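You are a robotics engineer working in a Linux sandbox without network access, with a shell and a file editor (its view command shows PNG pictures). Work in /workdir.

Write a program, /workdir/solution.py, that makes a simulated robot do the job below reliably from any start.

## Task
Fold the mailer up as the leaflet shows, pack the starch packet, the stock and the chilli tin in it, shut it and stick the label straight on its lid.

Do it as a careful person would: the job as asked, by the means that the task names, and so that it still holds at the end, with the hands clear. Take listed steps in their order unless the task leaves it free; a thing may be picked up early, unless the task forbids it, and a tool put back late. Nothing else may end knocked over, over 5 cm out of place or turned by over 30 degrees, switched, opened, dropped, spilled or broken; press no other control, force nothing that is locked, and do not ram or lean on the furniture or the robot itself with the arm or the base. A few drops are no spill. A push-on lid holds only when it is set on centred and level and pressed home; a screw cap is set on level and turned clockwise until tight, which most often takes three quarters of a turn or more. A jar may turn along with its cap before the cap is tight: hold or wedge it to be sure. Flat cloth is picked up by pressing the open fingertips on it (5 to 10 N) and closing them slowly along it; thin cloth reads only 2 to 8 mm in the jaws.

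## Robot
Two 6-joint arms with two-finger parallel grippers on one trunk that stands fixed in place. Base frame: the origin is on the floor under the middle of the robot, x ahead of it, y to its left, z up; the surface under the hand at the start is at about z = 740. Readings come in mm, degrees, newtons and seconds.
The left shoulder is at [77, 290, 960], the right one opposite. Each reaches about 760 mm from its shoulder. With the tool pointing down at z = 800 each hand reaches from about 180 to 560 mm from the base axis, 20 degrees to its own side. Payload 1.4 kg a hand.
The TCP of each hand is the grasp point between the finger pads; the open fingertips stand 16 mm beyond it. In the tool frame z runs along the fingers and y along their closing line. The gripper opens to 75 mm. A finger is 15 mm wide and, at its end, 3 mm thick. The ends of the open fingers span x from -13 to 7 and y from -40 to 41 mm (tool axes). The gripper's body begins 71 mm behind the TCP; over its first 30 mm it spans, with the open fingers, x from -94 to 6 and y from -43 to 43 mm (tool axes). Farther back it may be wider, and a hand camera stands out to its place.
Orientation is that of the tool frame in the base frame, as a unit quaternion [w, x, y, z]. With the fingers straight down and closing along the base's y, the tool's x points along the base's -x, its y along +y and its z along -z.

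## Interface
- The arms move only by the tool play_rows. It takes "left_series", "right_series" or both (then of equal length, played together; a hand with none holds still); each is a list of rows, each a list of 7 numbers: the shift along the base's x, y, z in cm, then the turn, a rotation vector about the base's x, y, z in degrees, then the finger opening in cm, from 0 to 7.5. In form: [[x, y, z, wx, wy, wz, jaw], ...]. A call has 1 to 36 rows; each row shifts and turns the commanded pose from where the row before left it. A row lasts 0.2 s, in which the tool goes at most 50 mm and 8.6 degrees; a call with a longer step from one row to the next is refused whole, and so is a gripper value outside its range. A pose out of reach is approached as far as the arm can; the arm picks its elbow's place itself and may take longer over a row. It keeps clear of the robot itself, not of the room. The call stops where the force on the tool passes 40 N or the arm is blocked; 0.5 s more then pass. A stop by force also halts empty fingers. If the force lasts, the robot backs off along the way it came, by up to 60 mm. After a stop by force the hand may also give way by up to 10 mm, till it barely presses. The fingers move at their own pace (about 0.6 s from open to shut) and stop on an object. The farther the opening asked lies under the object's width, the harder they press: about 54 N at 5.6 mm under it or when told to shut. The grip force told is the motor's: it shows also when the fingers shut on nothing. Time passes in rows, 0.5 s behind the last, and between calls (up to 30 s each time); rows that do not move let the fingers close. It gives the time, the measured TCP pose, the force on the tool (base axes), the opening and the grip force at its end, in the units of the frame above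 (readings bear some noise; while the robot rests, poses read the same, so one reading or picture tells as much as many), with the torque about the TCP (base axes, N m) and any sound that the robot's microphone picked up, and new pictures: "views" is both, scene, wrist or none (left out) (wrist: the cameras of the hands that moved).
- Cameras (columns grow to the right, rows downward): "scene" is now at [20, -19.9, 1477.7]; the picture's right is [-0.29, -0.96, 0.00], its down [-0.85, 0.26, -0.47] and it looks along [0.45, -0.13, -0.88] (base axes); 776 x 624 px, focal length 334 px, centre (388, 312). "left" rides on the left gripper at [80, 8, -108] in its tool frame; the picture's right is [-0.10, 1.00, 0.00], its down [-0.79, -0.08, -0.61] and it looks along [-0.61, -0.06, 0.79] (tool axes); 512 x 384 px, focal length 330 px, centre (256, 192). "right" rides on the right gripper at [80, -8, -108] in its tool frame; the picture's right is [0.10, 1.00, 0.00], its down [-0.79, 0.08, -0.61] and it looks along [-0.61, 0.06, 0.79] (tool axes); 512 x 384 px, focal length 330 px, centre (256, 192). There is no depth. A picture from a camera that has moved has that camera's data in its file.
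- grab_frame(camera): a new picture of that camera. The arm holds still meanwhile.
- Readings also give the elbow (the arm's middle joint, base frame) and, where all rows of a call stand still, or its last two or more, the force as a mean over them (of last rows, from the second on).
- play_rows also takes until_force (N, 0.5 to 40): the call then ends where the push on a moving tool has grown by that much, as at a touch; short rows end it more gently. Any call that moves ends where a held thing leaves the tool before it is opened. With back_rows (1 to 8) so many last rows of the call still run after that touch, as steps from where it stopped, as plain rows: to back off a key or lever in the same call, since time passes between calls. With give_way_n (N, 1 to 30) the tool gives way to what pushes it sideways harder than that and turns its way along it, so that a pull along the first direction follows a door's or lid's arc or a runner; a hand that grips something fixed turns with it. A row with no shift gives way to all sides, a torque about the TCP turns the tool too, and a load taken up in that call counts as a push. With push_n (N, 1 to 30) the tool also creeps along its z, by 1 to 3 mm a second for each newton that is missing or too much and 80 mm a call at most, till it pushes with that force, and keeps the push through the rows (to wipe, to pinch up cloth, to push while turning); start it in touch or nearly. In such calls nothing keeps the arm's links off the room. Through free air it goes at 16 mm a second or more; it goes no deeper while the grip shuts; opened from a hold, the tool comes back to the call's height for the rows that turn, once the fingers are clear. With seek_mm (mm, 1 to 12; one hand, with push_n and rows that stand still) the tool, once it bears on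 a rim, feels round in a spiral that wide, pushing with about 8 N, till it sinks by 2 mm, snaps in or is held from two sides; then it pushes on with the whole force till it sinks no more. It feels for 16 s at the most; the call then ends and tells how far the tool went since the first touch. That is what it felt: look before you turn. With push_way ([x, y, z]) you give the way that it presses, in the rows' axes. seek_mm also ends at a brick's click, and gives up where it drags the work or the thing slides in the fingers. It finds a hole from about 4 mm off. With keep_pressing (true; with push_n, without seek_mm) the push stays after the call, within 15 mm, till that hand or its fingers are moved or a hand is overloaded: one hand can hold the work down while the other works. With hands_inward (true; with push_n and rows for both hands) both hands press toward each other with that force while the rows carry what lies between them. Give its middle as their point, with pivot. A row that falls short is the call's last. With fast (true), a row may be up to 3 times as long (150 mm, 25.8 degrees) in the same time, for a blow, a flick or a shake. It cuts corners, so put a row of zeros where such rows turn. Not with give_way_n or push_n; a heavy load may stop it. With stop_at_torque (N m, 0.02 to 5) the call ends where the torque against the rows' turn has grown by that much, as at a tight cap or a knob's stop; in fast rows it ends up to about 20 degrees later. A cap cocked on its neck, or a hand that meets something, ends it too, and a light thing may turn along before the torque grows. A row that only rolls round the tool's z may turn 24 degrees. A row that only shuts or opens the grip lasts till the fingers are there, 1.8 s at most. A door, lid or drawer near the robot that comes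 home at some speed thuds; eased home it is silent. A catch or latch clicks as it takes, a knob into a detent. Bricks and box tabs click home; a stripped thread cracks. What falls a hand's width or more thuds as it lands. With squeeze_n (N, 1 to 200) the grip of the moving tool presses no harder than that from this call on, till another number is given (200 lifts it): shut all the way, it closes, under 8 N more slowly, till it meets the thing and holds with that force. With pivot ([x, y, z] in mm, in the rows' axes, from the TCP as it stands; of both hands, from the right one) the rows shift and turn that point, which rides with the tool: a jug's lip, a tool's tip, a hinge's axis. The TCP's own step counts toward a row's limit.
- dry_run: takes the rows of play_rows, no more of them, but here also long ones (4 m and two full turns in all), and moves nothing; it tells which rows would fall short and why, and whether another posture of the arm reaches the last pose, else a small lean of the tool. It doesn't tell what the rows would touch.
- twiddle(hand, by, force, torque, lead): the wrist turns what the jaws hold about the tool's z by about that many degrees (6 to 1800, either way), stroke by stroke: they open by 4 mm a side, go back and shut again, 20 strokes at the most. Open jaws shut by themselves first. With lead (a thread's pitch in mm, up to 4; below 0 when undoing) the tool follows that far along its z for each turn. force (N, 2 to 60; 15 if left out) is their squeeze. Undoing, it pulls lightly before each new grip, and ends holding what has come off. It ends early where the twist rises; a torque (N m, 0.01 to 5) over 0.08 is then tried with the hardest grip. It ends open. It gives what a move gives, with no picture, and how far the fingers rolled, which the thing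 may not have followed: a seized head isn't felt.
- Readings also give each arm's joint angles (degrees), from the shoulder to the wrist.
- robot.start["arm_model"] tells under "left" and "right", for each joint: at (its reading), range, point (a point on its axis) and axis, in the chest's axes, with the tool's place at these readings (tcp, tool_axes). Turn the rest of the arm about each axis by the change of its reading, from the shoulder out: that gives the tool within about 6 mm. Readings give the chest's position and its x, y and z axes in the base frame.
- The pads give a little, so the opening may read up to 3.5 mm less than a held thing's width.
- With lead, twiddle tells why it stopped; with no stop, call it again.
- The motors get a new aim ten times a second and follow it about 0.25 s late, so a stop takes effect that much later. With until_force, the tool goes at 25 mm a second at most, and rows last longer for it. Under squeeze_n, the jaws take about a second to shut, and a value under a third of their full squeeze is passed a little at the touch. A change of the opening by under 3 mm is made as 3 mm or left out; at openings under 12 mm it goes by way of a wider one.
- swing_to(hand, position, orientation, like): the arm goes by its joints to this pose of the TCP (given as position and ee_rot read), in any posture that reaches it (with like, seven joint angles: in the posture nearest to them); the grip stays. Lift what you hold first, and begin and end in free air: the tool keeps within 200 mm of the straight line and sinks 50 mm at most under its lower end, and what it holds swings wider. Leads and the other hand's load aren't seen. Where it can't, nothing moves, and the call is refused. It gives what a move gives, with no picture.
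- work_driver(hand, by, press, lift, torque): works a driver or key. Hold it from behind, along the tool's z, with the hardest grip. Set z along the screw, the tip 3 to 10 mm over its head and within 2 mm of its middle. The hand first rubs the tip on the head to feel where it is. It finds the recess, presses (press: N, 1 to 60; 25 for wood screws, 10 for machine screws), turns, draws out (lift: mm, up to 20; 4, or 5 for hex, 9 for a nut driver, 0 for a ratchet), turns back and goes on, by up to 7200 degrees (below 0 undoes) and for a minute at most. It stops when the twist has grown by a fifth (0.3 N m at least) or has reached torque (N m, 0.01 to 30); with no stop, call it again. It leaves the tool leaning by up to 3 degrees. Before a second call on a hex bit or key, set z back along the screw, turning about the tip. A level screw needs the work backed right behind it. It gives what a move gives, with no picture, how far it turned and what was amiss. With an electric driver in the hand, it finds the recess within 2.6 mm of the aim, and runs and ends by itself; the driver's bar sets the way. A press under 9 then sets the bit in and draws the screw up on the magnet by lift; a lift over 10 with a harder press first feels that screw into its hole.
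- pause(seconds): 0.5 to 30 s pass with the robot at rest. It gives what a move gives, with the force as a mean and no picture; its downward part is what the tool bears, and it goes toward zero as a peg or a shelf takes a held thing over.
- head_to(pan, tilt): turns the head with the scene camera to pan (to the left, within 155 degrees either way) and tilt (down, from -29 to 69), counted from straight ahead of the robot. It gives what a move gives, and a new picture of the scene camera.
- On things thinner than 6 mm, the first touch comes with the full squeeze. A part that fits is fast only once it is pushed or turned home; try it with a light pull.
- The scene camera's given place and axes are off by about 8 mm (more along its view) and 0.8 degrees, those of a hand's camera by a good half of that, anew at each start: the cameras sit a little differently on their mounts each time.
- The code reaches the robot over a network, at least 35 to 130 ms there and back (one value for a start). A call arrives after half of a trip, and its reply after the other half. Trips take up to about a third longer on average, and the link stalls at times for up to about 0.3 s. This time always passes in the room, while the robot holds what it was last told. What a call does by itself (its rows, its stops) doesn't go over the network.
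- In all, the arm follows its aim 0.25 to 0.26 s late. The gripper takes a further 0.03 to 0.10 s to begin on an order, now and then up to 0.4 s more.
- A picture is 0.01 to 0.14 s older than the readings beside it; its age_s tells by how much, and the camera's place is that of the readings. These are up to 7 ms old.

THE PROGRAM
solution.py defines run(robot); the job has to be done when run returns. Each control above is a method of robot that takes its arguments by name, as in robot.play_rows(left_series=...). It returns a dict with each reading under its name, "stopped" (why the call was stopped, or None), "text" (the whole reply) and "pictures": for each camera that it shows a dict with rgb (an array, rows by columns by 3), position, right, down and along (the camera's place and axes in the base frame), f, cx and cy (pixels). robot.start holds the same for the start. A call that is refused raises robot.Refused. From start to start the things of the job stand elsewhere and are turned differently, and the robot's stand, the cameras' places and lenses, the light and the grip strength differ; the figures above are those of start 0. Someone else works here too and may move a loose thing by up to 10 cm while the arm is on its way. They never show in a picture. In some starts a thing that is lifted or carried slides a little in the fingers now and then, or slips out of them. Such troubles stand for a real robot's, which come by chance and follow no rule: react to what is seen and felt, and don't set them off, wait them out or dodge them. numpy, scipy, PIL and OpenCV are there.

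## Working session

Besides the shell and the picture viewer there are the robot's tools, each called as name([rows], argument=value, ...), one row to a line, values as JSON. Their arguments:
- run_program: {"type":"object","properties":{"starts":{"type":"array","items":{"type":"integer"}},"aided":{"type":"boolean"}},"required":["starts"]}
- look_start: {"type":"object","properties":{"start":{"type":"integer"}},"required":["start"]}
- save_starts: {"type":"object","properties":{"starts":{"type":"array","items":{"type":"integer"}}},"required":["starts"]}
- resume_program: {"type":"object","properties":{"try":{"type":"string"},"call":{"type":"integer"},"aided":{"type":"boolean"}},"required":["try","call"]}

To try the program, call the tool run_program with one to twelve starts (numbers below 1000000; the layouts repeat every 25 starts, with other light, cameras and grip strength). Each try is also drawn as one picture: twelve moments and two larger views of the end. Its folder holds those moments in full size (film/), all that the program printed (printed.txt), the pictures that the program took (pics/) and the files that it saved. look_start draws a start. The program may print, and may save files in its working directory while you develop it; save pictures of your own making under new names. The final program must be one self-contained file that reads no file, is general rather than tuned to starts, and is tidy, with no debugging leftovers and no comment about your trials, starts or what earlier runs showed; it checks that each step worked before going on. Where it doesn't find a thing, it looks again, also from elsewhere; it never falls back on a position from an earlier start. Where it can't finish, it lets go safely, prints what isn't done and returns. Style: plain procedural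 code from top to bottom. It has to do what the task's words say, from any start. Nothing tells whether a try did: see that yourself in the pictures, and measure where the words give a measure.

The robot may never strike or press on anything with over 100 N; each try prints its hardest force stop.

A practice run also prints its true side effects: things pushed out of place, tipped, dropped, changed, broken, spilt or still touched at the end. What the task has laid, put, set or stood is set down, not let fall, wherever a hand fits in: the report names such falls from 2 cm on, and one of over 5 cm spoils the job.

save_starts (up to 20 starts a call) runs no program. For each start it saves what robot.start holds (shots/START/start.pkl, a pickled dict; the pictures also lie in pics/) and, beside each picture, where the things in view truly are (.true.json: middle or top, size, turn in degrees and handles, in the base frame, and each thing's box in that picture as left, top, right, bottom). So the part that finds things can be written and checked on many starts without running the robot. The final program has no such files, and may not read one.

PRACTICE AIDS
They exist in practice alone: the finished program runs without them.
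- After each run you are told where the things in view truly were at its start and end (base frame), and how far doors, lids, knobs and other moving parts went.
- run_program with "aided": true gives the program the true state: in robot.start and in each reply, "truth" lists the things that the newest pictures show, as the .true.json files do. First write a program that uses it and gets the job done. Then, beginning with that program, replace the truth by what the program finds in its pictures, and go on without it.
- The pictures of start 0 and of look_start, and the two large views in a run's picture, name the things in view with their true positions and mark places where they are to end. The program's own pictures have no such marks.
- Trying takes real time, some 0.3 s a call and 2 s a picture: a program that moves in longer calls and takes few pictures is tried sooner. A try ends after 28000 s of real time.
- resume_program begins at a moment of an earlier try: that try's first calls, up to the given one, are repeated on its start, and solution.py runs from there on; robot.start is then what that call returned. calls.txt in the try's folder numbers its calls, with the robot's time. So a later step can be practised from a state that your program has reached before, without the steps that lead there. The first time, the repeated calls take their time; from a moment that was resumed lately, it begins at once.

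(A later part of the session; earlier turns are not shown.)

View /workdir/runs/110_start313/film.png

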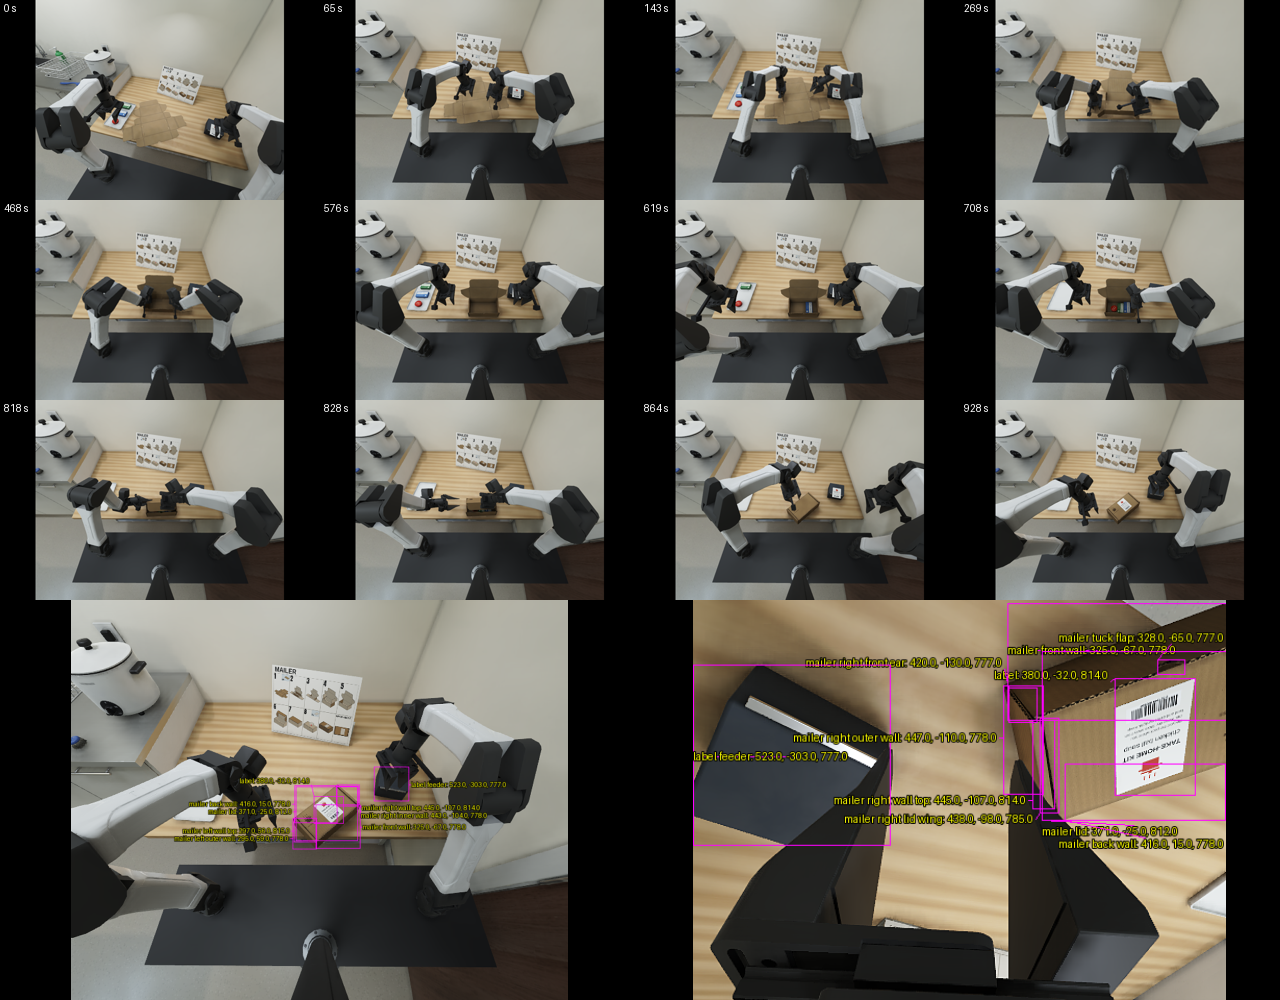

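```bash
cd /workdir && cmp solution.py /tmp/final_110.py && echo same && wc -l solution.py && python3 -m py_compile solution.py && echo compiles; echo '--- file/debug use'; grep -nE 'open\(|pickle|imwrite|imread|\.save\(|np\.load|truth|json|os\.|sys\.|TODO|debug|DEBUG' solution.py; echo '--- imports'; grep -nE '^(import|from) ' solution.py; echo '--- comments on trials'; grep -niE '#.*(start [0-9]|run [0-9]|trial|earlier run|tried|practice)' solution.py; echo '--- prints'; grep -n 'print(' solution.py; python3 -m pyflakes solution.py 2>&1 | head; ls -d runs/110_* 
```

```text
same
1807 solution.py
compiles
--- file/debug use
--- imports
7:import re
8:from contextlib import suppress
10:import cv2
11:import numpy as np
12:from scipy.optimize import least_squares
13:from scipy.spatial.transform import Rotation
--- comments on trials
--- prints
1265:def footprint(view, pixels, z):
1295:            middle, heading, _, _ = footprint(view, pixels, TABLE + 18)
1619:            centre, heading, length, width = footprint(view, project(view, points), middle[2])
1788:            print(f'{name}: {trouble}')
1805:            print('Not done:', ', '.join(name for name, *_ in STEPS[number:]))
1807:    print('The mailer is folded, packed, shut and labelled.')
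python3.13: No module named pyflakes
runs/110_start312
runs/110_start313
runs/110_start314
runs/110_start315
runs/110_start316
runs/110_start317
runs/110_start318
runs/110_start319
runs/110_start320
runs/110_start321
runs/110_start322
runs/110_start323
```

```bash
cd /workdir && for d in runs/110_*; do echo "== $d"; cat $d/printed.txt | head -20; done; sed -n 1,40p solution.py; tail -90 solution.py
```

```text
== runs/110_start312
fold the right back ear: a back ear does not fold
The mailer is folded, packed, shut and labelled.
== runs/110_start313
The mailer is folded, packed, shut and labelled.
== runs/110_start314
pack the starch packet: the starch packet has been moved
The mailer is folded, packed, shut and labelled.
== runs/110_start315
The mailer is folded, packed, shut and labelled.
== runs/110_start316
pack the starch packet: the starch packet is not in the fingers
The mailer is folded, packed, shut and labelled.
== runs/110_start317
fold the left back ear: a back ear does not fold
The mailer is folded, packed, shut and labelled.
== runs/110_start318
pack the chilli tin: the chilli tin has been moved
The mailer is folded, packed, shut and labelled.
== runs/110_start319
The mailer is folded, packed, shut and labelled.
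== runs/110_start320
The mailer is folded, packed, shut and labelled.
== runs/110_start321
The mailer is folded, packed, shut and labelled.
== runs/110_start322
The mailer is folded, packed, shut and labelled.
== runs/110_start323
fold the left back ear: a back ear does not fold
pack the starch packet: the starch packet has been moved
The mailer is folded, packed, shut and labelled.
"""Folds the mailer, packs it, shuts it and labels it.

Lengths are in mm, angles in degrees, forces in N. The mailer's frame has its origin on the table under the middle
of the base, u toward the lid, v to the left and z up. Hand poses are written for the left hand in that frame and are
mirrored for the right one. An aim is (TCP, tool axes, jaw opening, force that the fingertips are to exert).
"""
import re
from contextlib import suppress

import cv2
import numpy as np
from scipy.optimize import least_squares
from scipy.spatial.transform import Rotation

LEFT, RIGHT, HEAD = 1, -1, 0
HANDS = (LEFT, RIGHT)
NAME = {LEFT: 'left', RIGHT: 'right', HEAD: 'scene'}
TABLE = 740.0
UP = np.array([0.0, 0, 1])
NO_PUSH = np.zeros(3)
S = {}


class Trouble(Exception):
    """A step did not go as planned."""


def require(condition, complaint):
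    if not condition:
        raise Trouble(complaint)


# ---------------------------------------------------------------- arms

DOWN = np.diag([-1.0, 1.0, -1.0])
MIRROR = np.diag([1.0, -1.0, 1.0])
TIP, PALM = np.array([2.0, 0, 16]), np.array([6.0, 0, -71])
LINKS = np.array([[20.1, 0, 0], [0, 0, 263.8], [-60.1, 0, 244.9], [0, 0, 73.8], [0, 0, 0], [43.9, 0, 166.3]])
LOWEST = np.array([-146.0, -86, 40, -88, 4, -118])  # with a straighter elbow the arm shakes
HIGHEST = np.array([171.0, 116, 173, 86, 176, 118])
    R, length, offset, slope = skew @ R, np.clip(np.hypot(span[0], span[2]), 78, 91), -span[1], np.degrees(np.arctan2(-span[2], span[0]))
    sideways = tool(-90, 25, -90)
    move({LEFT: [pose(LEFT, [30, 130, 190], sideways, 24)]}, free=True)
    move({RIGHT: [raised(layer(slope), 14)]}, 12, free=True)
    move({RIGHT: [layer(a) for a in (slope, slope, 26, 16, 10, 6)]}, 5, rest=1)
    move({LEFT: [presser(28, 55, sideways, 24), presser(28, 20, sideways, 24)]}, 20, free=True)
    move({LEFT: [presser(28, 0, sideways, 24), presser(28, 0, sideways, 24, 7)]}, 5, rest=1)
    laid, S['label'] = layer(6), None
    move({RIGHT: [(laid[0] + jaw / 2 * R[:, 1] * np.sign(R[2, 1]) - back * axes[:, 0], R, jaw, NO_PUSH)
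                  for jaw, back in ((6, 0), (14, 0), (16, 0), (16, 0), (16, 12), (16, 40))]}, 4)
    move({RIGHT: rise(RIGHT, 160) + [park(RIGHT)], LEFT: [presser(28, 0, sideways, 24, 7)]})
    move({LEFT: [presser(28, 0, sideways, 24), presser(28, 25, sideways, 24)]}, 15)


def press_label():
    move({LEFT: rise(LEFT, 115) + [presser(20, 25, tool(0, 5), 48)]}, 20, free=True)
    for u in (8, -15, -38, 40):
        move({LEFT: [presser(u, z, tool(0, 5), 48, force) for z, force in ((16, 0), (0, 0), (0, 8), (0, 8), (0, 0), (16, 0))]}, 8)
    look()
    label = label_on_lid()
    require(label and abs(label[1] - S['mailer'][5]) < 7, 'the label does not lie straight on the lid')


# ---------------------------------------------------------------- the job

# what is to be done, the step that does it, and the creases that may have moved when it goes wrong
STEPS = [('find the blank', survey, []),
         ('lay the blank straight', align_blank, []),
         ('fold the left back ear', lambda: fold_back_ear(LEFT), [('back ear', LEFT)]),
         ('fold the right back ear', lambda: fold_back_ear(RIGHT), both('back ear')),
         ('raise the back wall', raise_back_wall, ['back']),
         ('raise the front wall', raise_front_wall, ['front', 'back']),
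         ('fold the right front ear', lambda: fold_front_ear(RIGHT), [('front ear', RIGHT)]),
         ('fold the left front ear', lambda: fold_front_ear(LEFT), [('front ear', LEFT)]),
         ('fold the left side wall', lambda: fold_side_wall(LEFT), ['back'] + side_panels(LEFT)),
         ('fold the right side wall', lambda: fold_side_wall(RIGHT), side_panels(RIGHT)),
         ('pack the starch packet', lambda: pack('starch packet'), ['lid']),
         ('pack the stock', lambda: pack('stock'), ['lid']),
         ('pack the chilli tin', lambda: pack('chilli tin'), ['lid']),
         ('fold the wings', fold_right_wing, ['lid'] + both('wing')),
         ('bend the tuck flap', bend_tuck, ['tuck']),
         ('tuck the lid in', tuck_lid_in, ['lid', 'tuck']),
         ('press the lid home', press_lid, ['lid']),
         ('turn the mailer', turn_mailer, []),
         ('lay the label on the lid', lay_label, []),
         ('press the label down', press_label, [])]


def recover(loose):
    """Frees the working hand, makes the other one hold the mailer again, and looks at what has become of it."""
    for side in HANDS:
        held = S['holds'].get(side)
        if held and (held[2] > 0 or opening(side) > 0.8):
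            continue
        withdraw(side)
    hold_on()
    if angle('back') > 22 and angle(('outer', LEFT)) < 70 and not S['holds']:
        hold_by_side_panel(RIGHT)  # until a side wall locks, the lid's weight tips the blank back
    if 'room' in S:
        look({panel: (angle(panel), 8) for panel in loose}, {panel: (45, 28) for panel in loose}, shift=15)


def attempt(name, step, loose):
    for S['tries'] in range(5):
        try:
            if S['tries']:
                recover(loose)
            step()
            return True
        except (Trouble, S['robot'].Refused) as trouble:
            print(f'{name}: {trouble}')
    return False


def begin(robot):
    S.update(robot=robot, reply=robot.start, command={}, aim={}, lead={}, warm={}, holds={}, locked=set(), label=None, clicks=0, errors=np.zeros((3, 15)),
             mailer=np.zeros(VIEWS), random=np.random.default_rng(0))
    for side in HANDS:
        rebase(side, opening(side))


def run(robot):
    begin(robot)
    for number, step in enumerate(STEPS):
        if not attempt(*step):
            for side in HANDS:
                withdraw(side)
            print('Not done:', ', '.join(name for name, *_ in STEPS[number:]))
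            return
    print('The mailer is folded, packed, shut and labelled.')
```

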